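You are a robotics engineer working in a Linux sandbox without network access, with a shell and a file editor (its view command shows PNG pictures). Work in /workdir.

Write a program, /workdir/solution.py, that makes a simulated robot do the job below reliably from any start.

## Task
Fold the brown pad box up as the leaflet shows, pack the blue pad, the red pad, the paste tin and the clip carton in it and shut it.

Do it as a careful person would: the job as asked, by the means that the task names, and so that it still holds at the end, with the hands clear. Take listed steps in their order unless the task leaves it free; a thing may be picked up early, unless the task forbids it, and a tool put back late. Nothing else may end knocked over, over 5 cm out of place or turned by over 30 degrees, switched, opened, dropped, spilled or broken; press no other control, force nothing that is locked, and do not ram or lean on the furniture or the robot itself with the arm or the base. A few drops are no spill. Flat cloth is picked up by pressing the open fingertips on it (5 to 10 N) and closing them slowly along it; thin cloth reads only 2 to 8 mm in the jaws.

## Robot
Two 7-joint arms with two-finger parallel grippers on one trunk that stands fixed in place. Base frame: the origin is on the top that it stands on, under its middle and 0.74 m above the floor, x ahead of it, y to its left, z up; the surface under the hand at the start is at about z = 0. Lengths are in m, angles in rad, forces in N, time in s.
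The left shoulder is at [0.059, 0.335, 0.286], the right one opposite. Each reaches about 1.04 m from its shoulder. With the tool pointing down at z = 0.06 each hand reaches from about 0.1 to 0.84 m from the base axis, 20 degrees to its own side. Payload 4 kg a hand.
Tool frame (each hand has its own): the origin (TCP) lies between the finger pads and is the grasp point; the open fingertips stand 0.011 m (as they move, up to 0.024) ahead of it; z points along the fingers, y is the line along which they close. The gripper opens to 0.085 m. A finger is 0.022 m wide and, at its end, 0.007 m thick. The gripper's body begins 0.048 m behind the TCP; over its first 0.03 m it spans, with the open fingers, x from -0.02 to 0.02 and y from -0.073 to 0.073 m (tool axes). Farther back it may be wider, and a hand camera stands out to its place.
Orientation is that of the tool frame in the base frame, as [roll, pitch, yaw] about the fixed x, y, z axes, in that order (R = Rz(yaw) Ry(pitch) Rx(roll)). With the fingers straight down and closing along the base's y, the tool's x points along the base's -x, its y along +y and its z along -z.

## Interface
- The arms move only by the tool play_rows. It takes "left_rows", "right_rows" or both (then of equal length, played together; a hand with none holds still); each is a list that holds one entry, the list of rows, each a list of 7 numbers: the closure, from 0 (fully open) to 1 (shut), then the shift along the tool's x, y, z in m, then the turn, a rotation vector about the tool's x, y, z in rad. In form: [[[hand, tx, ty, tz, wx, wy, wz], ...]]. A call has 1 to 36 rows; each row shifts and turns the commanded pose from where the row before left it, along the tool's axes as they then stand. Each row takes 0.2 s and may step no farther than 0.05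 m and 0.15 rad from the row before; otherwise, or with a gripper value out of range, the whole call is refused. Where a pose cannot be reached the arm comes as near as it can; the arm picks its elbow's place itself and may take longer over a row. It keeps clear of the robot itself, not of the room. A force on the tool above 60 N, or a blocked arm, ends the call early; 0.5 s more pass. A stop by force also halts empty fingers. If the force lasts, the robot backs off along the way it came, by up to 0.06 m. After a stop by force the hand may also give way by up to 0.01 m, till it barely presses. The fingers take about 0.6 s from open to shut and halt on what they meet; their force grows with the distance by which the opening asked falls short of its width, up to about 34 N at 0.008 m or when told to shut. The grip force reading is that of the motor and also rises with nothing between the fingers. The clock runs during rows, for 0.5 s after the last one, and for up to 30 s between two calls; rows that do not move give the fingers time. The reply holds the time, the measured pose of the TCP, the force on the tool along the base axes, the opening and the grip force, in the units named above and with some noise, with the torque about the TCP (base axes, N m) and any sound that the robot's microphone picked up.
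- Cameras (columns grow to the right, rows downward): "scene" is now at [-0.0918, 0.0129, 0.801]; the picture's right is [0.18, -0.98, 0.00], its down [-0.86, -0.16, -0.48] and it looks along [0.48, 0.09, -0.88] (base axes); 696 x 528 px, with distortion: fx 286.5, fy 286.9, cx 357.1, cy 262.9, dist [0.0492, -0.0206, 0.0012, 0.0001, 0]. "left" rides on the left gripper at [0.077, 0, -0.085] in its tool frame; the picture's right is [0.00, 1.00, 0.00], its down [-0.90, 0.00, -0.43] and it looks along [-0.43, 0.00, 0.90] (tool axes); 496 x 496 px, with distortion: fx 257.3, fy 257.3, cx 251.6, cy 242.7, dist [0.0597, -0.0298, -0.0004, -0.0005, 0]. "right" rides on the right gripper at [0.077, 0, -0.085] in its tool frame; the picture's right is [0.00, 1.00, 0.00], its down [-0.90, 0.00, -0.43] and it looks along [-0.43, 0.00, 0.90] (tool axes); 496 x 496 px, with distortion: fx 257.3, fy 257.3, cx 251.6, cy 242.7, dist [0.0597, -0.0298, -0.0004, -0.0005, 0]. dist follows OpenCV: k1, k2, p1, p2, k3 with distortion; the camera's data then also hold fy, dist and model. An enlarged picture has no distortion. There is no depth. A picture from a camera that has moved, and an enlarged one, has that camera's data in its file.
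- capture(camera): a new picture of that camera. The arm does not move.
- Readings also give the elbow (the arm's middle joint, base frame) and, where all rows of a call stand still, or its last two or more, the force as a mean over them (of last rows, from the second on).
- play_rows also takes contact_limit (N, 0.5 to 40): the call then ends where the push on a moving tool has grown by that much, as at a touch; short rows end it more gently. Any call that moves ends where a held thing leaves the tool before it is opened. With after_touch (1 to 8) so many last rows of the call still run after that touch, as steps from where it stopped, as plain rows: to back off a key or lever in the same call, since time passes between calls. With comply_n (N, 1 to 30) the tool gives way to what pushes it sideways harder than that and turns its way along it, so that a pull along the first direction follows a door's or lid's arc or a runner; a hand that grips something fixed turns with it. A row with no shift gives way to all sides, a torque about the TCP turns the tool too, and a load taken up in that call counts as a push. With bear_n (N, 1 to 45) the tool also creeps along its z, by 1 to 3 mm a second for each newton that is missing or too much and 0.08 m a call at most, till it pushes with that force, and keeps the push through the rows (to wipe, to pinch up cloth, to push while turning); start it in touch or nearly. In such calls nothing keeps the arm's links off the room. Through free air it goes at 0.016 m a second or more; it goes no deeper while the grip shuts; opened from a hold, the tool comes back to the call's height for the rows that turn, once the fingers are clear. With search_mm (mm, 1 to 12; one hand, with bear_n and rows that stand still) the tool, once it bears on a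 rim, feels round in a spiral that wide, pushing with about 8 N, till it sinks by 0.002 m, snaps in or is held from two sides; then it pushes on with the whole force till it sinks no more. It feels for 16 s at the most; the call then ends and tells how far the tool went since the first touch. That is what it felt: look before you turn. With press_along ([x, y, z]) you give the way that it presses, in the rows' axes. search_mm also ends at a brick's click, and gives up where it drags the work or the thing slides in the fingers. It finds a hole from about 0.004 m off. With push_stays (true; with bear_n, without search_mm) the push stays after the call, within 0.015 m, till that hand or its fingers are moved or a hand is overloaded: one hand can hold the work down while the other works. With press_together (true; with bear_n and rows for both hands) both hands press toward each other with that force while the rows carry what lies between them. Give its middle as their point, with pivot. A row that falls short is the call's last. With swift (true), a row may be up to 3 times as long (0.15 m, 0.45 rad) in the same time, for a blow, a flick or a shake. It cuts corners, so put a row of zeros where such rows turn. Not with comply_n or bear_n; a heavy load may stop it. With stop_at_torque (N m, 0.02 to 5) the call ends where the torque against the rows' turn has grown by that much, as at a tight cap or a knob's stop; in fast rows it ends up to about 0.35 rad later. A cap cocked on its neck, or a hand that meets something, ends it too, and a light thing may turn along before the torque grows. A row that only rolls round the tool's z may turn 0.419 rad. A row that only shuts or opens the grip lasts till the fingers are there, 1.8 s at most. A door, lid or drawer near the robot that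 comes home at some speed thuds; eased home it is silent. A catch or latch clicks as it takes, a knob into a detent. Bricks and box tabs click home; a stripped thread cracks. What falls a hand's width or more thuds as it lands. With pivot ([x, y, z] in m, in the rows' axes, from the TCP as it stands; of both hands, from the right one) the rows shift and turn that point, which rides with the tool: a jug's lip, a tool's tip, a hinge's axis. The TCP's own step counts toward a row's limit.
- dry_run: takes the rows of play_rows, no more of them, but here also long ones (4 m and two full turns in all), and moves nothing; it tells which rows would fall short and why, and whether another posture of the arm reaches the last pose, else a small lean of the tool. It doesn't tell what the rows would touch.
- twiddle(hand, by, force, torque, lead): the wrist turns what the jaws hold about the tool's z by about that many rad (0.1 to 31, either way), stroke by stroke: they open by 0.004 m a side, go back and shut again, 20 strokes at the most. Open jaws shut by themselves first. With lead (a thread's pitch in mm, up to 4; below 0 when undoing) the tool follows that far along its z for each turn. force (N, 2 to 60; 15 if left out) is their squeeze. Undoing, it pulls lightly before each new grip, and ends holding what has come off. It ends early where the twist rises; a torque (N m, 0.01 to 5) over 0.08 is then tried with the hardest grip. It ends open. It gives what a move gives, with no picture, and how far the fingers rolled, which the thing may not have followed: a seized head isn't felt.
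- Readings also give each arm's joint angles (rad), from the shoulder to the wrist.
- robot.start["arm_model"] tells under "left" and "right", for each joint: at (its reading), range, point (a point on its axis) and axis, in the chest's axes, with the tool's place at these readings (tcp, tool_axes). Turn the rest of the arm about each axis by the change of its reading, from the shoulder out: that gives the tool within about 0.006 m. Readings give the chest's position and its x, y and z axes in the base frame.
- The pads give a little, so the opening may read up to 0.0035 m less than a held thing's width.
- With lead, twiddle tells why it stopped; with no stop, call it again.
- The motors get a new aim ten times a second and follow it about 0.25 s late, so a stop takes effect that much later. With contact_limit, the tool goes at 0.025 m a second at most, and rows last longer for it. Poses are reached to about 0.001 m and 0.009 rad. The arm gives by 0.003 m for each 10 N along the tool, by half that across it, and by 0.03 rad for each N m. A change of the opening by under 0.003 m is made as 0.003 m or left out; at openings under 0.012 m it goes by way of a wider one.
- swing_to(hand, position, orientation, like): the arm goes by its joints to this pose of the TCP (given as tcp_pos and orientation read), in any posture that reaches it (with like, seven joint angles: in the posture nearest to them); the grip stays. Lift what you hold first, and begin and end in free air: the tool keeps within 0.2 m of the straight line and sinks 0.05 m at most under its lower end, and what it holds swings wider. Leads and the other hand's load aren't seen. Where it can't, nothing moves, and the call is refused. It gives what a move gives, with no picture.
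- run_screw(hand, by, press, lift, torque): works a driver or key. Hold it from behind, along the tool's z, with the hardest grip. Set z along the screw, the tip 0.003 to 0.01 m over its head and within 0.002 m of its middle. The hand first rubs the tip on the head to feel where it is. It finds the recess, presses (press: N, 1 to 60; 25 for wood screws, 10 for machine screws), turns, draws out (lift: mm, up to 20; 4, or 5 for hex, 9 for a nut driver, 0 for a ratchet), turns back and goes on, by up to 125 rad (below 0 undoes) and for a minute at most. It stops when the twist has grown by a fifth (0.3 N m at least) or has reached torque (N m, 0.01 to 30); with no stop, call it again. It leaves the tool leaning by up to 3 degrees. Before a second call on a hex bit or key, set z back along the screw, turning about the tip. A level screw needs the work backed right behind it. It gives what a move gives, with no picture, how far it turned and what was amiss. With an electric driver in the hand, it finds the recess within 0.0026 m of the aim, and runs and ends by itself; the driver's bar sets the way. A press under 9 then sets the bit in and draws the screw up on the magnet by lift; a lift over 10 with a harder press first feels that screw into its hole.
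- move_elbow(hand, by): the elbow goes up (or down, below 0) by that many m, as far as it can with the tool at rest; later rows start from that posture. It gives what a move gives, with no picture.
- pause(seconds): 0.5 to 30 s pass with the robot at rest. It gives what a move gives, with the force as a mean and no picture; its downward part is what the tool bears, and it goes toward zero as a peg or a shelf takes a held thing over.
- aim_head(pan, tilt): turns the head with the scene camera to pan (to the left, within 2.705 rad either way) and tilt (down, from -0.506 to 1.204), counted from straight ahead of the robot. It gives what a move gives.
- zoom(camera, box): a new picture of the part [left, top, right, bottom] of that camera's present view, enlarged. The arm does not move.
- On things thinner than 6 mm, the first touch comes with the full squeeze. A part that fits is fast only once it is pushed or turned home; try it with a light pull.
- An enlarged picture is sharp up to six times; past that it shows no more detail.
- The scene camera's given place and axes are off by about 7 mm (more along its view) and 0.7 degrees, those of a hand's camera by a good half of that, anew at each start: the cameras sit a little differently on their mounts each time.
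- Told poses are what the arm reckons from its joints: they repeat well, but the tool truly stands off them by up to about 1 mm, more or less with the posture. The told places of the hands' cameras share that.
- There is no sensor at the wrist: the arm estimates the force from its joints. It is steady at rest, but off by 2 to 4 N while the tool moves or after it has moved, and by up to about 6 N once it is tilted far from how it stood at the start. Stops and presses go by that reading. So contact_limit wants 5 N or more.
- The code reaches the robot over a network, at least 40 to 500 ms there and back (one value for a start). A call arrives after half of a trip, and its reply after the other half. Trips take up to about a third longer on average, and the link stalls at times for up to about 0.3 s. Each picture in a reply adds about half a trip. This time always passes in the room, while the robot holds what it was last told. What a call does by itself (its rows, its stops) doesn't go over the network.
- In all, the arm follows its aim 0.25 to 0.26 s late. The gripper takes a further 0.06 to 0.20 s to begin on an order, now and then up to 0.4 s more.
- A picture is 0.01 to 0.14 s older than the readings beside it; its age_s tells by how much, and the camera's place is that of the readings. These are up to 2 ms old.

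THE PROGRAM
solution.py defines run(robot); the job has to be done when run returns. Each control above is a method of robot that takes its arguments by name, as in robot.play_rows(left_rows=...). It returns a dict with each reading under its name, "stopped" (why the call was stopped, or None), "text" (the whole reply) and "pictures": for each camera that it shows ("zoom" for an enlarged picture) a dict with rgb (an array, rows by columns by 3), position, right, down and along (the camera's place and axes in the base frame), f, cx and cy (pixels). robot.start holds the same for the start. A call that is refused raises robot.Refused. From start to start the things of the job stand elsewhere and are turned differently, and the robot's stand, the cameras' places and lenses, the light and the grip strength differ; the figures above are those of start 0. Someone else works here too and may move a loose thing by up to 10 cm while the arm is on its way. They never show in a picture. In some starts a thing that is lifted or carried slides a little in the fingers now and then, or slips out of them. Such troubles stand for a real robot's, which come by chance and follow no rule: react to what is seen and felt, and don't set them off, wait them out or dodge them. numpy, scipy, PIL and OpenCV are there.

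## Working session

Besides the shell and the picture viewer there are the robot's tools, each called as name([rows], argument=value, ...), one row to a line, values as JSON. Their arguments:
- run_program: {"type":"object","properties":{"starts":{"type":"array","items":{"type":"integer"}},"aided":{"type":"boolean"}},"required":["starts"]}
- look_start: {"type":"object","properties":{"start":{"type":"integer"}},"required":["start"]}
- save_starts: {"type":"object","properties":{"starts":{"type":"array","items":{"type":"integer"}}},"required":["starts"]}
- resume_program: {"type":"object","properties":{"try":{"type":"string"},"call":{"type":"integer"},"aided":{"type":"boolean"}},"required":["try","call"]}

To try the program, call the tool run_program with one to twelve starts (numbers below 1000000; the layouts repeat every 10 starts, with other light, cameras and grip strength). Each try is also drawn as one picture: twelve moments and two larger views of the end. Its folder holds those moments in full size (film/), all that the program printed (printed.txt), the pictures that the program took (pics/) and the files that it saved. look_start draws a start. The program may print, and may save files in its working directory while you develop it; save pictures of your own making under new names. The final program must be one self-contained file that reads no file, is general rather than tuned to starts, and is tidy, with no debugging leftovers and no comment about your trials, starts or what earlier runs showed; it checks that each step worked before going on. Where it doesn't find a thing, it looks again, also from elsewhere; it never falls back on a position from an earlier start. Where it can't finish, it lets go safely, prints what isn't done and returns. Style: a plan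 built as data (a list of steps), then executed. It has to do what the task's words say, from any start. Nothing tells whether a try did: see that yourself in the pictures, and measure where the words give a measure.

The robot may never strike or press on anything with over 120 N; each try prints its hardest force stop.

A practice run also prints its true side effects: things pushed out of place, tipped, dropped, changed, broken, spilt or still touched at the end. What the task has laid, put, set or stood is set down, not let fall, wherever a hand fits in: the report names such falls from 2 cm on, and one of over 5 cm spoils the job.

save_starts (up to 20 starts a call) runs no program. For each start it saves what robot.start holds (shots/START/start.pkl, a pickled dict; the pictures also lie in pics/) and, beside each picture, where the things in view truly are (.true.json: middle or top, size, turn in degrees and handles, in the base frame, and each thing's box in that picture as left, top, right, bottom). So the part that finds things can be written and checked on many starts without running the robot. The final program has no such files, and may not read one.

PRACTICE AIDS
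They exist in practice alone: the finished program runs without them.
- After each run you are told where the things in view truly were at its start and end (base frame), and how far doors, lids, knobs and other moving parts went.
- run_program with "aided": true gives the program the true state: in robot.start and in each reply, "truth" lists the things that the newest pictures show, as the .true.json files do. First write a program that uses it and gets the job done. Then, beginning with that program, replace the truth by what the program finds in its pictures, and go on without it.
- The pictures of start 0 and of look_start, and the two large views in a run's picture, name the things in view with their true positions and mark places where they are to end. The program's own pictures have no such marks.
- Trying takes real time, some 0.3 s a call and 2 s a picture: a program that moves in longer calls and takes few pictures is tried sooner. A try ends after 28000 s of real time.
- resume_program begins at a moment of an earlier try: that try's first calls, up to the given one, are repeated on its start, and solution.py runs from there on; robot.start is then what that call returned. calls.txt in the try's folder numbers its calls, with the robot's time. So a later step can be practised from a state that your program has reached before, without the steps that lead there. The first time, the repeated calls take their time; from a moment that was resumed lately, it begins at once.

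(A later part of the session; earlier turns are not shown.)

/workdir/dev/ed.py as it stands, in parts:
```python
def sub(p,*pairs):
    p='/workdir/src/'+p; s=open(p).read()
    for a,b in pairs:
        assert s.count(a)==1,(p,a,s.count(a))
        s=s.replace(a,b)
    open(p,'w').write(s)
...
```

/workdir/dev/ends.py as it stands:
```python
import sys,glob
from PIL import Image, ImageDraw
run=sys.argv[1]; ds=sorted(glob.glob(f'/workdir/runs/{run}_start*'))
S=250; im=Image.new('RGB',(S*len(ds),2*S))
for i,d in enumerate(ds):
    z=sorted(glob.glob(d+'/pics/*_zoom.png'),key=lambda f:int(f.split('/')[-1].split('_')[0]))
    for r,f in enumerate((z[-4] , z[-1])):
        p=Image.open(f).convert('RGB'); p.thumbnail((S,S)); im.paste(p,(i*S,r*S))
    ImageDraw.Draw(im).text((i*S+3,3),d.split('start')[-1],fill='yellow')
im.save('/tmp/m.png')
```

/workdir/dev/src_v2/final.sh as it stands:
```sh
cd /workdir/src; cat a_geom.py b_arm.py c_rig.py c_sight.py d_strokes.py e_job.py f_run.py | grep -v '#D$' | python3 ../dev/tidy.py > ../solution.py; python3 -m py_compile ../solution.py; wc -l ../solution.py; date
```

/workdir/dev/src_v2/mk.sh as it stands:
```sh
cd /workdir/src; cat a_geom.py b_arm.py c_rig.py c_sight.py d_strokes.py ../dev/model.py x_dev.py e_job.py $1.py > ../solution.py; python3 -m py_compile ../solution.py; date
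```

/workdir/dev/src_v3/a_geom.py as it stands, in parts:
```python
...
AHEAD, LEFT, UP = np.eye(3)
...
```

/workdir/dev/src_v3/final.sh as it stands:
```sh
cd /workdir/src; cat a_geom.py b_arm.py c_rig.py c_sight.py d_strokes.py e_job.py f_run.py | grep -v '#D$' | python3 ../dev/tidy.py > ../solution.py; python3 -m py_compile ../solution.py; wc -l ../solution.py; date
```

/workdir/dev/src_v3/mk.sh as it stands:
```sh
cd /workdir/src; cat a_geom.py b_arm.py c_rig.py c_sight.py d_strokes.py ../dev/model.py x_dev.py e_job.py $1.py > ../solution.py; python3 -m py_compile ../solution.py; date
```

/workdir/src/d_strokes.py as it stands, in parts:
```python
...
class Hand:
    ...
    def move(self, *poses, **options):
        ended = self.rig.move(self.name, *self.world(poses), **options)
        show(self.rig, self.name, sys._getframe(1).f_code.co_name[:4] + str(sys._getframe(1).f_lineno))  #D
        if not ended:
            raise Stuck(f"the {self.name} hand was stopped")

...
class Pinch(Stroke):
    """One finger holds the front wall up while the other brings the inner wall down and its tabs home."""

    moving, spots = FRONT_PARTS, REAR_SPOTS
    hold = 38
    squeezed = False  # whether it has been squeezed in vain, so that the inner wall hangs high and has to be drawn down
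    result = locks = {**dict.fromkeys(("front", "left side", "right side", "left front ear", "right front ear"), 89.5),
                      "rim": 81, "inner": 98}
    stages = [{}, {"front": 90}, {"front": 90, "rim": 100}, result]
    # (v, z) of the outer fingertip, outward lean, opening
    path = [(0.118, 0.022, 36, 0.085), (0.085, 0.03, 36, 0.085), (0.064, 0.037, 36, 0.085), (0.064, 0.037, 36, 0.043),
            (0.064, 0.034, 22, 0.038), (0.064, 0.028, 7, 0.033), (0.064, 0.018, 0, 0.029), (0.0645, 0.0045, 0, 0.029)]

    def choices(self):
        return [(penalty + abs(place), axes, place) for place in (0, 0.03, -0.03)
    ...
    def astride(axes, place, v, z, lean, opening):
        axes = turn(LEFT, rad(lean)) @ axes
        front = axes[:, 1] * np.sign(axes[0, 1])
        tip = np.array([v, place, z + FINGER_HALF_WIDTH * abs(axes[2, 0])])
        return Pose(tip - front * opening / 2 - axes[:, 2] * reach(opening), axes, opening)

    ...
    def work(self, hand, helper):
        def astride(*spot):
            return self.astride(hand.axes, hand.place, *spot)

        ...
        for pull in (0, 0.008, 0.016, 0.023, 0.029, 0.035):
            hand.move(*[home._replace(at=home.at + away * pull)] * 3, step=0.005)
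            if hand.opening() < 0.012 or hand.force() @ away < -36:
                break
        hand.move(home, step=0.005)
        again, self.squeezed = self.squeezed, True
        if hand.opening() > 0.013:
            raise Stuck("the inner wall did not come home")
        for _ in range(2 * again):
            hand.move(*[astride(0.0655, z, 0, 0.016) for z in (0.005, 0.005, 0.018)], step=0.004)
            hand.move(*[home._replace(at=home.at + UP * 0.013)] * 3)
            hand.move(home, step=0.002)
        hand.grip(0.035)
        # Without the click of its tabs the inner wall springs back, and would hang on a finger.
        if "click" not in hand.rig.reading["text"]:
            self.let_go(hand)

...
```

```bash
cd /workdir/dev; cat > /tmp/e3.py <<'EOF'
from ed import *
sub('d_strokes.py',
("""        for _ in range(2 * again):
            hand.move(*[astride(0.0655, z, 0, 0.016) for z in (0.005, 0.005, 0.018)], step=0.004)
            hand.move(*[home._replace(at=home.at + UP * 0.013)] * 3)
            hand.move(home, step=0.002)
""",
"""        if again:
            hand.move(*[astride(0.0655, z, 0, 0.016) for z in (0.005, 0.005, 0.02)], step=0.004)
            hand.move(*[astride(0.0655, 0.02, 0, 0.006)] * 4)
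            hand.move(astride(0.0655, -0.006, 0, 0.006), step=0.002)
            hand.move(astride(0.0655, 0.002, 0, 0.006), step=0.002)
"""))
EOF
PYTHONPATH=. python3 /tmp/e3.py; cd ..; sed -i '/^    hand = hands\[0\]; hand.grip(0)/,$d' src/m9.py; sh src/mk.sh m9
```

```text
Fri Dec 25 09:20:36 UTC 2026
```

resume_program(try="096_start225", call=725, aided=true)

```text
start 225: the program ran to its end; ended at 1332 s after 71 calls; force stops 0; side effects: none; picture: runs/101_start225/film.png
truly, at the start (base frame, m): brown pad box middle [0.047, -0.164, 0.002], turned 45.0 degrees; blue pad middle [0.316, -0.062, 0.021], turned 41.0 degrees; brown pad box inside top [0.046, -0.163, 0.003], turned 45.0 degrees; red pad middle [0.268, -0.002, 0.021], turned 36.0 degrees; paste tin middle [0.218, 0.059, 0.023], turned 47.0 degrees; clip carton middle [0.171, 0.118, 0.023], turned 43.0 degrees; pad kit board middle [0.243, 0.028, 0.006], turned 39.0 degrees
truly, at the end (base frame, m): brown pad box middle [-0.122, -0.196, 0.002], turned 136.0 degrees; brown pad box inside top [-0.123, -0.198, 0.003], turned 136.0 degrees; red pad middle [0.268, -0.002, 0.021], turned 36.0 degrees; paste tin middle [0.218, 0.059, 0.023], turned 47.0 degrees; clip carton middle [0.171, 0.118, 0.023], turned 43.0 degrees; brown pad box wall top middle [-0.08, -0.152, 0.045], turned to 78.8 degrees (shut 90.0, open 0.0); brown pad box inner wall middle [-0.082, -0.155, 0.025], turned to 100.1 degrees (shut 90.0, open 0.0); brown pad box front wall middle [-0.078, -0.15, 0.023], turned to 89.4 degrees (shut 90.0, open 0.0); brown pad box left front ear middle [-0.013, -0.216, 0.024], turned to 89.5 degrees (shut 90.0, open 0.0); brown pad box right back ear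 middle [-0.236, -0.177, 0.024], turned to 80.9 degrees (shut 90.0, open 0.0); brown pad box back wall middle [-0.181, -0.258, 0.002], turned to 0.1 degrees (shut 90.0, open 0.0); brown pad box left side middle [-0.036, -0.279, 0.023], turned to 88.6 degrees (shut 90.0, open 0.0); brown pad box right side middle [-0.208, -0.114, 0.023], turned to 88.6 degrees (shut 90.0, open 0.0); brown pad box right front ear middle [-0.147, -0.088, 0.024], turned to 89.5 degrees (shut 90.0, open 0.0); brown pad box left back ear middle [-0.098, -0.309, 0.024], turned to 81.0 degrees (shut 90.0, open 0.0); brown pad box lid middle [-0.237, -0.316, 0.002], turned to -0.2 degrees (shut 90.0, open 0.0)
truly, parts that move: brown pad box inner wall turns from 90 (shut) to 0 (open) degrees: 22.2 at the start, 22.2 to 132.8 on the way, 100.1 at the end; brown pad box wall top turns from 90 (shut) to 0 (open) degrees: 91.5 at the start, 8.6 to 91.5 on the way, 78.8 at the end; brown pad box front wall turns from 90 (shut) to 0 (open) degrees: 84.1 at the start, 47.3 to 90.9 on the way, 89.4 at the end; brown pad box back wall turns from 90 (shut) to 0 (open) degrees: 0.4 at the start, 0.1 to 0.4 on the way, 0.1 at the end; brown pad box left front ear turns from 90 (shut) to 0 (open) degrees: 91 at the start, 80.3 to 93.8 on the way, 89.5 at the end; brown pad box right back ear turns from 90 (shut) to 0 (open) degrees: 81 at the start, 80.9 to 81 on the way, 80.9 at the end; brown pad box left back ear turns from 90 (shut) to 0 (open) degrees: 81.1 at the start, 81 to 81.1 on the way, 81 at the end; brown pad box left side turns from 90 (shut) to 0 (open) degrees: 90.4 at the start, 81.3 to 90.4 on the way, 88.6 at the end
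 3   5] F [-20   1   1] w36 | -0.122 -0.196 46 #6 1252s
  fini2779 F84 R18 I118 | lag [-17   6   4] F [-27   5   1] w34 | -0.119 -0.193 46 #7 1253s
  fini2779 F84 R17 I119 | lag [-21   8   4] F [-30   6   1] w34 | -0.117 -0.192 47 #8 1255s
  fini2779 F85 R15 I121 | lag [-26   9   3] F [-31   6  -1] w33 | -0.116 -0.192 47 #9 1257s
  fini2779 F85 R15 I122 | lag [-30  11   3] F [-32   6  -2] w32 | -0.116 -0.191 47 #10 1258s
  fini2782 F88 R9 I133 | lag [0 0 1] F [2 0 0] w29 | -0.117 -0.193 46 #11 1261s
  open    F82 R34 I96 | lag [-2  0  1] F [-2  1  0] w39 | -0.118 -0.194 46 #12 1262s
  REST    F47 R36 I75 | lag [2 0 2] F [0 1 1] w85 | -0.121 -0.196 46 #32 1285s
== 0
  costs ['1.9', '1.9', '2.5']
   left z[ 0.  0. -1.] x[-0. -1.  0.] -0.03 c1.4 right z[ 0.18 -0.18 -0.97] x[-0.7  0.7 -0.3] (-0.045, 0.03) c0.2
  sett1352 F47 R36 I75 | lag [0 0 0] F [0 1 1] w0 | -0.121 -0.196 46 #42 1295s
  work1688 F47 R36 I75 | lag [0 1 0] F [ 0  1 -1] w85 | -0.121 -0.196 46 #48 1299s
  work1690 F55 R36 I75 | lag [0 0 0] F [ 1  2 -1] w85 | -0.121 -0.196 46 #49 1301s
  work1690 F87 R36 I71 | lag [ 2  0 -2] F [ 3  2 -2] w85 | -0.121 -0.196 46 #50 1302s
  work1690 F86 R36 I71 | lag [ 2 -1  0] F [ 2  1 -1] w44 | -0.121 -0.197 46 #51 1304s
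  work1690 F86 R36 I71 | lag [1 0 0] F [4 2 2] w39 | -0.122 -0.197 46 #52 1306s
  work1690 F91 R38 I81 | lag [ 1 -1  3] F [5 1 6] w32 | -0.122 -0.197 46 #53 1308s
  work1690 F91 R40 I93 | lag [ 0 -1  8] F [5 2 9] w30 | -0.122 -0.197 46 #54 1310s
   STOP stopped in row 6 (left hand): the held thing left the tool; the commanded pose is now the measured one
  work1690 F88 R54 I95 | lag [ 0 -1  1] F [1 1 2] w30 | -0.122 -0.197 46 #56 1313s
  work1695 F89 R55 I106 | lag [-2  0 -1] F [-4  1  0] w21 | -0.122 -0.197 46 #57 1314s
  work1700 F90 R64 I116 | lag [-1  0 -1] F [-4  2 -2] w9 | -0.122 -0.196 46 #58 1316s
  work1703 F90 R64 I116 | lag [-1  0 -1] F [-4  2 -2] w9 | -0.122 -0.196 46 #59 1316s
  work1708 F89 R61 I103 | lag [0 0 0] F [-3  2 -2] w17 | -0.122 -0.196 46 #60 1320s
  work1709 F90 R66 I114 | lag [-2  0  0] F [-6  1 -1] w9 | -0.122 -0.196 46 #61 1321s
  work1710 F90 R80 I101 | lag [-2 -2 12] F [ 2  4 18] w9 | -0.122 -0.196 46 #62 1325s
  work1711 F90 R80 I101 | lag [-2 -2  3] F [-3  1  2] w9 | -0.122 -0.196 46 #63 1326s
    >> left hand out of reach, approached as far as the arm can: row 1 (row 1: the arm would meet the other arm; short by 0.009 m and 0.0 rad)
  REST    F89 R79 I100 | lag [0 1 0] F [0 1 1] w85 | -0.122 -0.196 46 #71 1332s
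```

```bash
cd /workdir/dev; cat > /tmp/e4.py <<'EOF'
from ed import *
sub('d_strokes.py',
("""    squeezed = False  # whether it has been squeezed in vain, so that the inner wall hangs high and has to be drawn down
""","""    squeezed = False  # whether the wall has been squeezed before, which leaves the inner wall hanging high
"""),
("""        if again:
            hand.move(*[astride(0.0655, z""","""        if again:  # a light grip that slides down the wall draws the tabs down into their slots
            hand.move(*[astride(0.0655, z"""))
EOF
PYTHONPATH=. python3 /tmp/e4.py; cd ..; sh src/final.sh; python3 dev/lint.py | grep -v "undefined top"; diff dev/final_v3.py solution.py; cp solution.py dev/final_v4.py; rm -rf dev/src_v4; cp -r src dev/src_v4; md5sum solution.py
```

```text
2640 ../solution.py
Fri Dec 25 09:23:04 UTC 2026
once: ['run']
attrs never read: set()
1655a1656
>     squeezed = False  # whether the wall has been squeezed before, which leaves the inner wall hanging high
1686a1688,1691
>         # While the inner wall's edge props the jaws open, only a push from above bends it the right way.
>         for z in (0.001, -0.003, -0.007):
>             if hand.opening() > 0.038:
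>                 hand.move(astride(0.0645, z, 0, 0.029))
1695a1701
>         again, self.squeezed = self.squeezed, True
1697a1704,1708
>         if again:  # a light grip that slides down the wall draws the tabs down into their slots
>             hand.move(*[astride(0.0655, z, 0, 0.016) for z in (0.005, 0.005, 0.02)], step=0.004)
>             hand.move(*[astride(0.0655, 0.02, 0, 0.006)] * 4)
>             hand.move(astride(0.0655, -0.006, 0, 0.006), step=0.002)
>             hand.move(astride(0.0655, 0.002, 0, 0.006), step=0.002)
b10884cde9ec75b2773c7f4a8d69ef70  solution.py
```

run_program(starts=[233,235,236,237,238,239])

```text
start 233: the program ran to its end; ended at 1268 s after 836 calls; force stops 0; side effects: none; picture: runs/102_start233/film.png
truly, at the start (base frame, m): brown pad box middle [0.077, -0.127, 0.002], turned 51.0 degrees; blue pad middle [0.344, -0.049, 0.021], turned 51.0 degrees; brown pad box inside top [0.075, -0.126, 0.003], turned 51.0 degrees; red pad middle [0.286, 0.001, 0.021], turned 46.0 degrees; paste tin middle [0.226, 0.053, 0.023], turned 57.0 degrees; clip carton middle [0.169, 0.102, 0.023], turned 53.0 degrees; pad kit board middle [0.256, 0.027, 0.006], turned 49.0 degrees; brown pad box inner wall middle [0.182, -0.212, 0.002], turned to -0.0 degrees (shut 90.0, open 0.0)
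truly, at the end (base frame, m): brown pad box middle [-0.186, -0.224, 0.002], turned 90.0 degrees; brown pad box inside top [-0.188, -0.224, 0.003], turned 90.0 degrees; beige shorts middle [-0.429, -0.531, 0.036], its own corners (two of the hem, then the upper outer ends) [[-0.403, -0.575, 0.001], [-0.323, -0.488, 0.001], [-0.392, -0.401, 0.004], [-0.513, -0.491, 0.002]], the middle of its top edge [-0.39, -0.464, 0.001], 17% lying open; brown pad box left lid wing middle [-0.19, -0.339, 0.027], turned to 91.0 degrees (shut 90.0, open 0.0); brown pad box left side middle [-0.185, -0.344, 0.023], turned to 89.4 degrees (shut 90.0, open 0.0); pad kit board middle [0.256, 0.027, 0.006], turned 49.0 degrees; brown pad box wall top middle [-0.125, -0.224, 0.045], turned to 81.6 degrees (shut 90.0, open 0.0); brown pad box lid middle [-0.193, -0.224, 0.043], turned to 94.3 degrees (shut 90.0, open 0.0); brown pad box front wall middle [-0.121, -0.224, 0.023], turned to 89.4 degrees (shut 90.0, open 0.0); brown pad box back wall middle [-0.251, -0.225, 0.023], turned to 87.2 degrees (shut 90.0, open 0.0); brown pad box inner wall middle [-0.129, -0.224, 0.025], turned to 97.4 degrees (shut 90.0, open 0.0); brown pad box right side middle [-0.186, -0.105, 0.023], turned to 89.4 degrees (shut 90.0, open 0.0); brown pad box right lid wing middle [-0.191, -0.111, 0.027], turned to 95.2 degrees (shut 90.0, open 0.0); brown pad box lid flap middle [-0.133, -0.224, 0.024], turned to 85.2 degrees (shut 90.0, open 0.0)
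truly, parts that move: brown pad box inner wall turns from 90 (shut) to 0 (open) degrees: -0 at the start, -6.9 to 108.3 on the way, 97.4 at the end; brown pad box back wall turns from 90 (shut) to 0 (open) degrees: -0 at the start, -0.2 to 90.6 on the way, 87.2 at the end; brown pad box front wall turns from 90 (shut) to 0 (open) degrees: -0 at the start, -0.1 to 93.2 on the way, 89.4 at the end; brown pad box wall top turns from 90 (shut) to 0 (open) degrees: -0 at the start, -0 to 123.4 on the way, 81.6 at the end; brown pad box left side turns from 90 (shut) to 0 (open) degrees: 0 at the start, 0 to 158.6 on the way, 89.4 at the end; brown pad box right side turns from 90 (shut) to 0 (open) degrees: 0 at the start, 0 to 152.5 on the way, 89.4 at the end; brown pad box left back ear turns from 90 (shut) to 0 (open) degrees: 0 at the start, -69.7 to 161.4 on the way, 89.4 at the end; brown pad box left front ear turns from 90 (shut) to 0 (open) degrees: -0 at the start, -69.8 to 143.5 on the way, 89.5 at the end
  a fingertip caught on the bench
  a fingertip caught on the bench
  a fingertip caught on the bench
  a fingertip caught on the bench
Done: fold the left side up
Done: fold the right side up
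Done: turn the left front ear in
Done: turn the right front ear in
Done: turn the left back ear in
Done: turn the right back ear in
Done: crease the top of the front wall
Done: raise the front wall
Done: roll it over the ears till its tabs sit in the slots
Done: fold the left wing of the lid up
Done: fold the right wing of the lid up
Done: fold the tuck of the lid up
Done: raise the back wall
Done: pack the blue pad
Done: pack the red pad
Done: pack the paste tin
Done: pack the clip carton
Done: shut the lid

start 235: the program ran to its end; ended at 1379 s after 953 calls; force stops 0; side effects: none; picture: runs/102_start235/film.png
truly, at the start (base frame, m): brown pad box middle [0.047, -0.164, 0.002], turned 45.0 degrees; blue pad middle [0.316, -0.062, 0.021], turned 41.0 degrees; brown pad box inside top [0.046, -0.163, 0.003], turned 45.0 degrees; red pad middle [0.268, -0.002, 0.021], turned 36.0 degrees; paste tin middle [0.218, 0.059, 0.023], turned 47.0 degrees; clip carton middle [0.171, 0.118, 0.023], turned 43.0 degrees; pad kit board middle [0.243, 0.028, 0.006], turned 39.0 degrees
truly, at the end (base frame, m): brown pad box middle [-0.188, -0.225, 0.002], turned 91.0 degrees; brown pad box inside top [-0.189, -0.225, 0.003], turned 91.0 degrees; beige shorts middle [-0.429, -0.531, 0.036], its own corners (two of the hem, then the upper outer ends) [[-0.403, -0.575, 0.001], [-0.323, -0.488, 0.001], [-0.392, -0.401, 0.004], [-0.513, -0.491, 0.002]], the middle of its top edge [-0.39, -0.464, 0.001], 17% lying open; pad kit board middle [0.243, 0.028, 0.006], turned 39.0 degrees; brown pad box left lid wing middle [-0.191, -0.338, 0.027], turned to 94.6 degrees (shut 90.0, open 0.0); brown pad box left side middle [-0.186, -0.344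, 0.023], turned to 89.4 degrees (shut 90.0, open 0.0); brown pad box wall top middle [-0.127, -0.224, 0.045], turned to 81.1 degrees (shut 90.0, open 0.0); brown pad box lid middle [-0.195, -0.225, 0.043], turned to 94.5 degrees (shut 90.0, open 0.0); brown pad box front wall middle [-0.123, -0.224, 0.023], turned to 89.4 degrees (shut 90.0, open 0.0); brown pad box back wall middle [-0.253, -0.226, 0.023], turned to 87.2 degrees (shut 90.0, open 0.0); brown pad box inner wall middle [-0.13, -0.224, 0.025], turned to 97.8 degrees (shut 90.0, open 0.0); brown pad box right side middle [-0.189, -0.106, 0.023], turned to 89.4 degrees (shut 90.0, open 0.0); brown pad box lid flap middle [-0.135, -0.224, 0.024], turned to 85.1 degrees (shut 90.0, open 0.0); brown pad box right lid wing middle [-0.194, -0.112, 0.027], turned to 94.4 degrees (shut 90.0, open 0.0)
truly, parts that move: brown pad box right front ear turns from 90 (shut) to 0 (open) degrees: -0 at the start, -45 to 147.8 on the way, 89.5 at the end; brown pad box inner wall turns from 90 (shut) to 0 (open) degrees: -0 at the start, -6.9 to 108.1 on the way, 97.8 at the end; brown pad box wall top turns from 90 (shut) to 0 (open) degrees: -0 at the start, -0 to 123.6 on the way, 81.1 at the end; brown pad box front wall turns from 90 (shut) to 0 (open) degrees: -0 at the start, -0.1 to 93.5 on the way, 89.4 at the end; brown pad box right side turns from 90 (shut) to 0 (open) degrees: 0 at the start, 0 to 152.4 on the way, 89.4 at the end; brown pad box right back ear turns from 90 (shut) to 0 (open) degrees: 0 at the start, -50.9 to 163.4 on the way, 89.4 at the end; brown pad box right lid wing turns from 90 (shut) to 0 (open) degrees: 0 at the start, 0 to 172 on the way, 94.4 at the end; brown pad box back wall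 turns from 90 (shut) to 0 (open) degrees: -0 at the start, -0.2 to 90.6 on the way, 87.2 at the end
  a fingertip caught on the bench
  a fingertip caught on the bench
  a fingertip caught on the bench
  a fingertip caught on the bench
  a fingertip caught on the bench
Done: fold the left side up
Done: fold the right side up
Done: turn the left front ear in
Done: turn the right front ear in
Done: turn the left back ear in
Done: turn the right back ear in
Done: crease the top of the front wall
Done: raise the front wall
Done: roll it over the ears till its tabs sit in the slots
Done: fold the left wing of the lid up
Done: fold the right wing of the lid up
Done: fold the tuck of the lid up
Done: raise the back wall
  the blue pad slipped out of the fingers
Done: pack the blue pad
Done: pack the red pad
Done: pack the paste tin
Done: pack the clip carton
Done: shut the lid

start 236: the program ran to its end; ended at 1010 s after 633 calls; force stops 0; side effects: none; picture: runs/102_start236/film.png
truly, at the start (base frame, m): brown pad box middle [0.272, -0.043, 0.002], turned 106.0 degrees; blue pad middle [0.43, 0.229, 0.021], turned 88.0 degrees; brown pad box inside top [0.271, -0.043, 0.003], turned 106.0 degrees; red pad middle [0.353, 0.234, 0.021], turned 83.0 degrees; paste tin middle [0.274, 0.239, 0.023], turned 94.0 degrees; clip carton middle [0.199, 0.243, 0.023], turned 90.0 degrees; brown pad box wall top middle [0.379, -0.012, 0.002], turned to -0.0 degrees (shut 90.0, open 0.0); brown pad box front wall middle [0.355, -0.019, 0.002], turned to -0.0 degrees (shut 90.0, open 0.0); brown pad box inner wall middle [0.402, -0.005, 0.002], turned to -0.0 degrees (shut 90.0, open 0.0); pad kit board middle [0.314, 0.236, 0.006], turned 86.0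 degrees; brown pad box left front ear middle [0.396, -0.153, 0.002], turned to -0.0 degrees (shut 90.0, open 0.0); brown pad box right front ear middle [0.317, 0.117, 0.002], turned to -0.0 degrees (shut 90.0, open 0.0); brown pad box left side middle [0.311, -0.178, 0.002], turned to 0.0 degrees (shut 90.0, open 0.0); brown pad box right side middle [0.233, 0.092, 0.002], turned to 0.0 degrees (shut 90.0, open 0.0); brown pad box back wall middle [0.19, -0.067, 0.002], turned to -0.0 degrees (shut 90.0, open 0.0); brown pad box left back ear middle [0.23, -0.201, 0.002], turned to 0.0 degrees (shut 90.0, open 0.0)
truly, at the end (base frame, m): brown pad box middle [0.393, -0.2, 0.002], turned 46.0 degrees; brown pad box inside top [0.392, -0.198, 0.003], turned 46.0 degrees; brown pad box left front ear middle [0.374, -0.308, 0.023], turned to 89.5 degrees (shut 90.0, open 0.0); brown pad box wall top middle [0.437, -0.242, 0.045], turned to 81.2 degrees (shut 90.0, open 0.0); pad kit board middle [0.314, 0.236, 0.006], turned 86.0 degrees; brown pad box left lid wing middle [0.312, -0.278, 0.029], turned to 96.0 degrees (shut 90.0, open 0.0); brown pad box left side middle [0.311, -0.286, 0.023], turned to 89.6 degrees (shut 90.0, open 0.0); brown pad box front wall middle [0.44, -0.244, 0.023], turned to 89.4 degrees (shut 90.0, open 0.0); brown pad box lid flap middle [0.431, -0.236, 0.027], turned to 86.4 degrees (shut 90.0, open 0.0); brown pad box inner wall middle [0.435, -0.239, 0.025], turned to 97.7 degrees (shut 90.0, open 0.0); brown pad box lid middle [0.388, -0.195, 0.044], turned to 92.9 degrees (shut 90.0, open 0.0); brown pad box left back ear middle [0.284, -0.226, 0.023], turned to 89.3 degrees (shut 90.0, open 0.0); brown pad box right lid wing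 middle [0.468, -0.115, 0.029], turned to 96.2 degrees (shut 90.0, open 0.0); beige shorts middle [0.222, -0.629, 0.036], its own corners (two of the hem, then the upper outer ends) [[0.272, -0.641, 0.001], [0.267, -0.524, 0.001], [0.156, -0.511, 0.004], [0.134, -0.66, 0.002]], the middle of its top edge [0.202, -0.553, 0.001], 17% lying open; brown pad box right side middle [0.476, -0.113, 0.023], turned to 89.1 degrees (shut 90.0, open 0.0); brown pad box back wall middle [0.346, -0.155, 0.023], turned to 87.0 degrees (shut 90.0, open 0.0)
truly, parts that move: brown pad box wall top turns from 90 (shut) to 0 (open) degrees: -0 at the start, -0.1 to 122.3 on the way, 81.2 at the end; brown pad box front wall turns from 90 (shut) to 0 (open) degrees: -0 at the start, -0.1 to 92.9 on the way, 89.4 at the end; brown pad box inner wall turns from 90 (shut) to 0 (open) degrees: -0 at the start, -6 to 108.4 on the way, 97.7 at the end; brown pad box left front ear turns from 90 (shut) to 0 (open) degrees: -0 at the start, -60.1 to 145.9 on the way, 89.5 at the end; brown pad box right front ear turns from 90 (shut) to 0 (open) degrees: -0 at the start, -69.7 to 155.6 on the way, 89.5 at the end; brown pad box left side turns from 90 (shut) to 0 (open) degrees: 0 at the start, 0 to 156.5 on the way, 89.6 at the end; brown pad box right side turns from 90 (shut) to 0 (open) degrees: 0 at the start, 0 to 158.6 on the way, 89.1 at the end; brown pad box back wall turns from 90 (shut) to 0 (open) degrees: -0 at the start, -0.2 to 90.6 on the way, 87 at the end
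Done: fold the left side up
Done: fold the right side up
Done: turn the left front ear in
Done: turn the right front ear in
Done: turn the left back ear in
Done: turn the right back ear in
Done: crease the top of the front wall
Done: raise the front wall
Done: roll it over the ears till its tabs sit in the slots
Done: fold the left wing of the lid up
Done: fold the right wing of the lid up
Done: fold the tuck of the lid up
Done: raise the back wall
Done: pack the blue pad
Done: pack the red pad
Done: pack the paste tin
Done: pack the clip carton
Done: shut the lid

start 237: the program ran to its end; ended at 1798 s after 959 calls; force stops 0; side effects: none; picture: runs/102_start237/film.png
truly, at the start (base frame, m): brown pad box middle [0.021, -0.182, 0.002], turned 43.0 degrees; blue pad middle [0.354, -0.043, 0.021], turned 50.0 degrees; brown pad box inside top [0.02, -0.181, 0.003], turned 43.0 degrees; red pad middle [0.297, 0.009, 0.021], turned 45.0 degrees; paste tin middle [0.238, 0.062, 0.023], turned 56.0 degrees; clip carton middle [0.183, 0.113, 0.023], turned 52.0 degrees; pad kit board middle [0.268, 0.035, 0.006], turned 48.0 degrees
truly, at the end (base frame, m): brown pad box middle [-0.18, -0.224, 0.002], turned 91.0 degrees; brown pad box inside top [-0.182, -0.224, 0.003], turned 91.0 degrees; brown pad box lid middle [-0.187, -0.224, 0.044], turned to 93.4 degrees (shut 90.0, open 0.0); brown pad box back wall middle [-0.245, -0.224, 0.023], turned to 87.1 degrees (shut 90.0, open 0.0); brown pad box right back ear middle [-0.242, -0.13, 0.023], turned to 89.3 degrees (shut 90.0, open 0.0); brown pad box wall top middle [-0.119, -0.223, 0.045], turned to 81.4 degrees (shut 90.0, open 0.0); brown pad box left side middle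 [-0.179, -0.343, 0.023], turned to 89.5 degrees (shut 90.0, open 0.0); brown pad box right lid wing middle [-0.185, -0.111, 0.028], turned to 97.5 degrees (shut 90.0, open 0.0); brown pad box lid flap middle [-0.127, -0.223, 0.026], turned to 86.0 degrees (shut 90.0, open 0.0); brown pad box inner wall middle [-0.123, -0.223, 0.025], turned to 97.6 degrees (shut 90.0, open 0.0); brown pad box right side middle [-0.181, -0.105, 0.023], turned to 89.7 degrees (shut 90.0, open 0.0); brown pad box front wall middle [-0.116, -0.223, 0.023], turned to 89.4 degrees (shut 90.0, open 0.0); pad kit board middle [0.268, 0.035, 0.006], turned 48.0 degrees; beige shorts middle [-0.429, -0.531, 0.036], its own corners (two of the hem, then the upper outer ends) [[-0.403, -0.575, 0.001], [-0.323, -0.488, 0.001], [-0.392, -0.401, 0.004], [-0.513, -0.491, 0.002]], the middle of its top edge [-0.39, -0.464, 0.001], 17% lying open; pad box leaflet middle [-0.29, 0.137, 0.133], turned 42.0 degrees
truly, parts that move: brown pad box right front ear turns from 90 (shut) to 0 (open) degrees: -0 at the start, -46 to 146.3 on the way, 89.5 at the end; brown pad box right side turns from 90 (shut) to 0 (open) degrees: 0 at the start, 0 to 152.6 on the way, 89.7 at the end; brown pad box right back ear turns from 90 (shut) to 0 (open) degrees: 0 at the start, -51.7 to 163.5 on the way, 89.3 at the end; brown pad box front wall turns from 90 (shut) to 0 (open) degrees: -0 at the start, -0.1 to 92.8 on the way, 89.4 at the end; brown pad box wall top turns from 90 (shut) to 0 (open) degrees: -0 at the start, -0 to 123.1 on the way, 81.4 at the end; brown pad box inner wall turns from 90 (shut) to 0 (open) degrees: -0 at the start, -7.2 to 108.5 on the way, 97.6 at the end; brown pad box right lid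 wing turns from 90 (shut) to 0 (open) degrees: 0 at the start, 0 to 172 on the way, 97.5 at the end; brown pad box back wall turns from 90 (shut) to 0 (open) degrees: -0 at the start, -0.2 to 90.6 on the way, 87.1 at the end
  a fingertip caught on the bench
Done: fold the left side up
Done: fold the right side up
Done: turn the left front ear in
Done: turn the right front ear in
Done: turn the left back ear in
Done: turn the right back ear in
Done: crease the top of the front wall
Done: raise the front wall
Done: roll it over the ears till its tabs sit in the slots
Done: fold the left wing of the lid up
Done: fold the right wing of the lid up
Done: fold the tuck of the lid up
Done: raise the back wall
Done: pack the blue pad
Done: pack the red pad
Done: pack the paste tin
  the clip carton is not between the fingers
Done: pack the clip carton
Done: shut the lid

start 238: the program ran to its end; ended at 1751 s after 1126 calls; force stops 0; side effects: none; picture: runs/102_start238/film.png
truly, at the start (base frame, m): brown pad box middle [0.072, -0.135, 0.002], turned 48.0 degrees; blue pad middle [0.359, -0.025, 0.021], turned 52.0 degrees; brown pad box inside top [0.071, -0.134, 0.003], turned 48.0 degrees; red pad middle [0.3, 0.024, 0.021], turned 47.0 degrees; paste tin middle [0.239, 0.075, 0.023], turned 58.0 degrees; clip carton middle [0.181, 0.123, 0.023], turned 54.0 degrees; pad kit board middle [0.27, 0.05, 0.006], turned 50.0 degrees; brown pad box inner wall middle [0.172, -0.226, 0.002], turned to -0.0 degrees (shut 90.0, open 0.0); brown pad box right front ear middle [0.232, -0.09, 0.002], turned to -0.0 degrees (shut 90.0, open 0.0); brown pad box right side middle [0.167, -0.031, 0.002], turned to 0.0 degrees (shut 90.0, open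 0.0); brown pad box wall top middle [0.154, -0.209, 0.002], turned to -0.0 degrees (shut 90.0, open 0.0); brown pad box front wall middle [0.136, -0.193, 0.002], turned to -0.0 degrees (shut 90.0, open 0.0); brown pad box right back ear middle [0.104, 0.026, 0.002], turned to 0.0 degrees (shut 90.0, open 0.0)
truly, at the end (base frame, m): brown pad box middle [-0.153, -0.178, 0.002], turned 133.0 degrees; brown pad box inside top [-0.154, -0.18, 0.003], turned 133.0 degrees; beige shorts middle [-0.429, -0.531, 0.036], its own corners (two of the hem, then the upper outer ends) [[-0.403, -0.575, 0.001], [-0.323, -0.488, 0.001], [-0.392, -0.401, 0.004], [-0.513, -0.491, 0.002]], the middle of its top edge [-0.39, -0.464, 0.001], 17% lying open; brown pad box wall top middle [-0.109, -0.136, 0.045], turned to 81.1 degrees (shut 90.0, open 0.0); brown pad box left back ear middle [-0.132, -0.289, 0.023], turned to 89.3 degrees (shut 90.0, open 0.0); pad kit board middle [0.27, 0.05, 0.006], turned 50.0 degrees; brown pad box back wall middle [-0.201, -0.223, 0.023], turned to 87.1 degrees (shut 90.0, open 0.0); brown pad box left front ear middle [-0.046, -0.204, 0.023], turned to 89.5 degrees (shut 90.0, open 0.0); brown pad box front wall middle [-0.106, -0.134, 0.023], turned to 89.4 degrees (shut 90.0, open 0.0); brown pad box inner wall middle [-0.112, -0.139, 0.025], turned to 97.8 degrees (shut 90.0, open 0.0); brown pad box lid flap middle [-0.115, -0.142, 0.027], turned to 86.5 degrees (shut 90.0, open 0.0); brown pad box lid middle [-0.158, -0.183, 0.045], turned to 92.9 degrees (shut 90.0, open 0.0); brown pad box left lid wing middle [-0.079, -0.263, 0.029], turned to 95.9 degrees (shut 90.0, open 0.0); brown pad box right back ear middle [-0.263, -0.151,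 0.023], turned to 89.4 degrees (shut 90.0, open 0.0); brown pad box left side middle [-0.071, -0.265, 0.023], turned to 89.2 degrees (shut 90.0, open 0.0); brown pad box right lid wing middle [-0.234, -0.099, 0.029], turned to 96.2 degrees (shut 90.0, open 0.0)
truly, parts that move: brown pad box inner wall turns from 90 (shut) to 0 (open) degrees: -0 at the start, -7.9 to 107.9 on the way, 97.8 at the end; brown pad box right front ear turns from 90 (shut) to 0 (open) degrees: -0 at the start, -45.8 to 145.6 on the way, 89.5 at the end; brown pad box right side turns from 90 (shut) to 0 (open) degrees: 0 at the start, 0 to 152.8 on the way, 89.1 at the end; brown pad box wall top turns from 90 (shut) to 0 (open) degrees: -0 at the start, -0.1 to 125.4 on the way, 81.1 at the end; brown pad box front wall turns from 90 (shut) to 0 (open) degrees: -0 at the start, -0.1 to 95 on the way, 89.4 at the end; brown pad box right back ear turns from 90 (shut) to 0 (open) degrees: 0 at the start, -52.4 to 161.5 on the way, 89.4 at the end; brown pad box back wall turns from 90 (shut) to 0 (open) degrees: -0 at the start, -0.2 to 90.6 on the way, 87.1 at the end; brown pad box left side turns from 90 (shut) to 0 (open) degrees: 0 at the start, -0.2 to 154.4 on the way, 89.2 at the end
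  a fingertip caught on the bench
  a fingertip caught on the bench
  a fingertip caught on the bench
  a fingertip caught on the bench
  a fingertip caught on the bench
  a fingertip caught on the bench
  a fingertip caught on the bench
  a fingertip caught on the bench
  a fingertip caught on the bench
  a fingertip caught on the bench
Done: fold the left side up
Done: fold the right side up
Done: turn the left front ear in
Done: turn the right front ear in
Done: turn the left back ear in
Done: turn the right back ear in
Done: crease the top of the front wall
Done: raise the front wall
Done: roll it over the ears till its tabs sit in the slots
Done: fold the left wing of the lid up
Done: fold the right wing of the lid up
Done: fold the tuck of the lid up
Done: raise the back wall
Done: pack the blue pad
Done: pack the red pad
Done: pack the paste tin
Done: pack the clip carton
Done: shut the lid

start 239: the program ran to its end; ended at 1095 s after 626 calls; force stops 0; side effects: none; picture: runs/102_start239/film.png
truly, at the start (base frame, m): brown pad box middle [0.305, -0.03, 0.002], turned 75.0 degrees; blue pad middle [0.431, 0.266, 0.021], turned 99.0 degrees; brown pad box inside top [0.304, -0.029, 0.003], turned 75.0 degrees; red pad middle [0.354, 0.258, 0.021], turned 94.0 degrees; paste tin middle [0.275, 0.248, 0.023], turned 105.0 degrees; clip carton middle [0.201, 0.24, 0.023], turned 101.0 degrees; brown pad box front wall middle [0.388, -0.052, 0.002], turned to -0.0 degrees (shut 90.0, open 0.0); brown pad box wall top middle [0.412, -0.058, 0.002], turned to -0.0 degrees (shut 90.0, open 0.0); brown pad box inner wall middle [0.436, -0.064, 0.002], turned to -0.0 degrees (shut 90.0, open 0.0); brown pad box right front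 ear middle [0.426, 0.084, 0.002], turned to -0.0 degrees (shut 90.0, open 0.0); brown pad box right side middle [0.341, 0.106, 0.002], turned to 0.0 degrees (shut 90.0, open 0.0); brown pad box back wall middle [0.222, -0.008, 0.002], turned to -0.0 degrees (shut 90.0, open 0.0); brown pad box right back ear middle [0.259, 0.128, 0.002], turned to 0.0 degrees (shut 90.0, open 0.0); brown pad box left front ear middle [0.355, -0.188, 0.002], turned to -0.0 degrees (shut 90.0, open 0.0); brown pad box left side middle [0.27, -0.166, 0.002], turned to 0.0 degrees (shut 90.0, open 0.0); brown pad box lid middle [0.145, 0.012, 0.002], turned to -0.0 degrees (shut 90.0, open 0.0)
truly, at the end (base frame, m): brown pad box middle [0.389, -0.204, 0.002], turned 46.0 degrees; brown pad box inside top [0.388, -0.203, 0.003], turned 46.0 degrees; brown pad box left front ear middle [0.369, -0.312, 0.023], turned to 89.5 degrees (shut 90.0, open 0.0); brown pad box wall top middle [0.433, -0.246, 0.045], turned to 80.9 degrees (shut 90.0, open 0.0); pad kit board middle [0.315, 0.253, 0.006], turned 97.0 degrees; brown pad box left lid wing middle [0.308, -0.282, 0.03], turned to 97.1 degrees (shut 90.0, open 0.0); brown pad box left side middle [0.306, -0.289, 0.023], turned to 89.8 degrees (shut 90.0, open 0.0); brown pad box lid flap middle [0.427, -0.241, 0.03], turned to 87.5 degrees (shut 90.0, open 0.0); brown pad box front wall middle [0.435, -0.249, 0.023], turned to 89.4 degrees (shut 90.0, open 0.0); brown pad box inner wall middle [0.43, -0.244, 0.025], turned to 98.0 degrees (shut 90.0, open 0.0); brown pad box lid middle [0.384, -0.199, 0.046], turned to 91.6 degrees (shut 90.0, open 0.0); brown pad box left back ear middle [0.279, -0.23, 0.023], turned to 89.3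 degrees (shut 90.0, open 0.0); brown pad box right lid wing middle [0.464, -0.12, 0.03], turned to 97.5 degrees (shut 90.0, open 0.0); beige shorts middle [0.222, -0.629, 0.036], its own corners (two of the hem, then the upper outer ends) [[0.272, -0.641, 0.001], [0.266, -0.524, 0.001], [0.156, -0.511, 0.004], [0.134, -0.66, 0.002]], the middle of its top edge [0.202, -0.553, 0.001], 17% lying open; brown pad box right side middle [0.472, -0.118, 0.023], turned to 89.4 degrees (shut 90.0, open 0.0); brown pad box back wall middle [0.342, -0.159, 0.023], turned to 86.9 degrees (shut 90.0, open 0.0)
truly, parts that move: brown pad box front wall turns from 90 (shut) to 0 (open) degrees: -0 at the start, -0 to 92.7 on the way, 89.4 at the end; brown pad box wall top turns from 90 (shut) to 0 (open) degrees: -0 at the start, -0.1 to 118.2 on the way, 80.9 at the end; brown pad box inner wall turns from 90 (shut) to 0 (open) degrees: -0 at the start, -6.5 to 109.4 on the way, 98 at the end; brown pad box right front ear turns from 90 (shut) to 0 (open) degrees: -0 at the start, -70 to 152.8 on the way, 89.5 at the end; brown pad box right side turns from 90 (shut) to 0 (open) degrees: 0 at the start, 0 to 158.6 on the way, 89.4 at the end; brown pad box back wall turns from 90 (shut) to 0 (open) degrees: -0 at the start, -0.2 to 90.6 on the way, 86.9 at the end; brown pad box right back ear turns from 90 (shut) to 0 (open) degrees: 0 at the start, -70 to 162.1 on the way, 89.3 at the end; brown pad box left front ear turns from 90 (shut) to 0 (open) degrees: -0 at the start, -61 to 147 on the way, 89.5 at the end
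Done: fold the left side up
Done: fold the right side up
Done: turn the left front ear in
Done: turn the right front ear in
Done: turn the left back ear in
Done: turn the right back ear in
Done: crease the top of the front wall
Done: raise the front wall
Done: roll it over the ears till its tabs sit in the slots
Done: fold the left wing of the lid up
Done: fold the right wing of the lid up
Done: fold the tuck of the lid up
Done: raise the back wall
Done: pack the blue pad
Done: pack the red pad
Done: pack the paste tin
Done: pack the clip carton
Done: shut the lid
```

```bash
cd /workdir; python3 dev/ends.py 102
```

```text
(no output)
```

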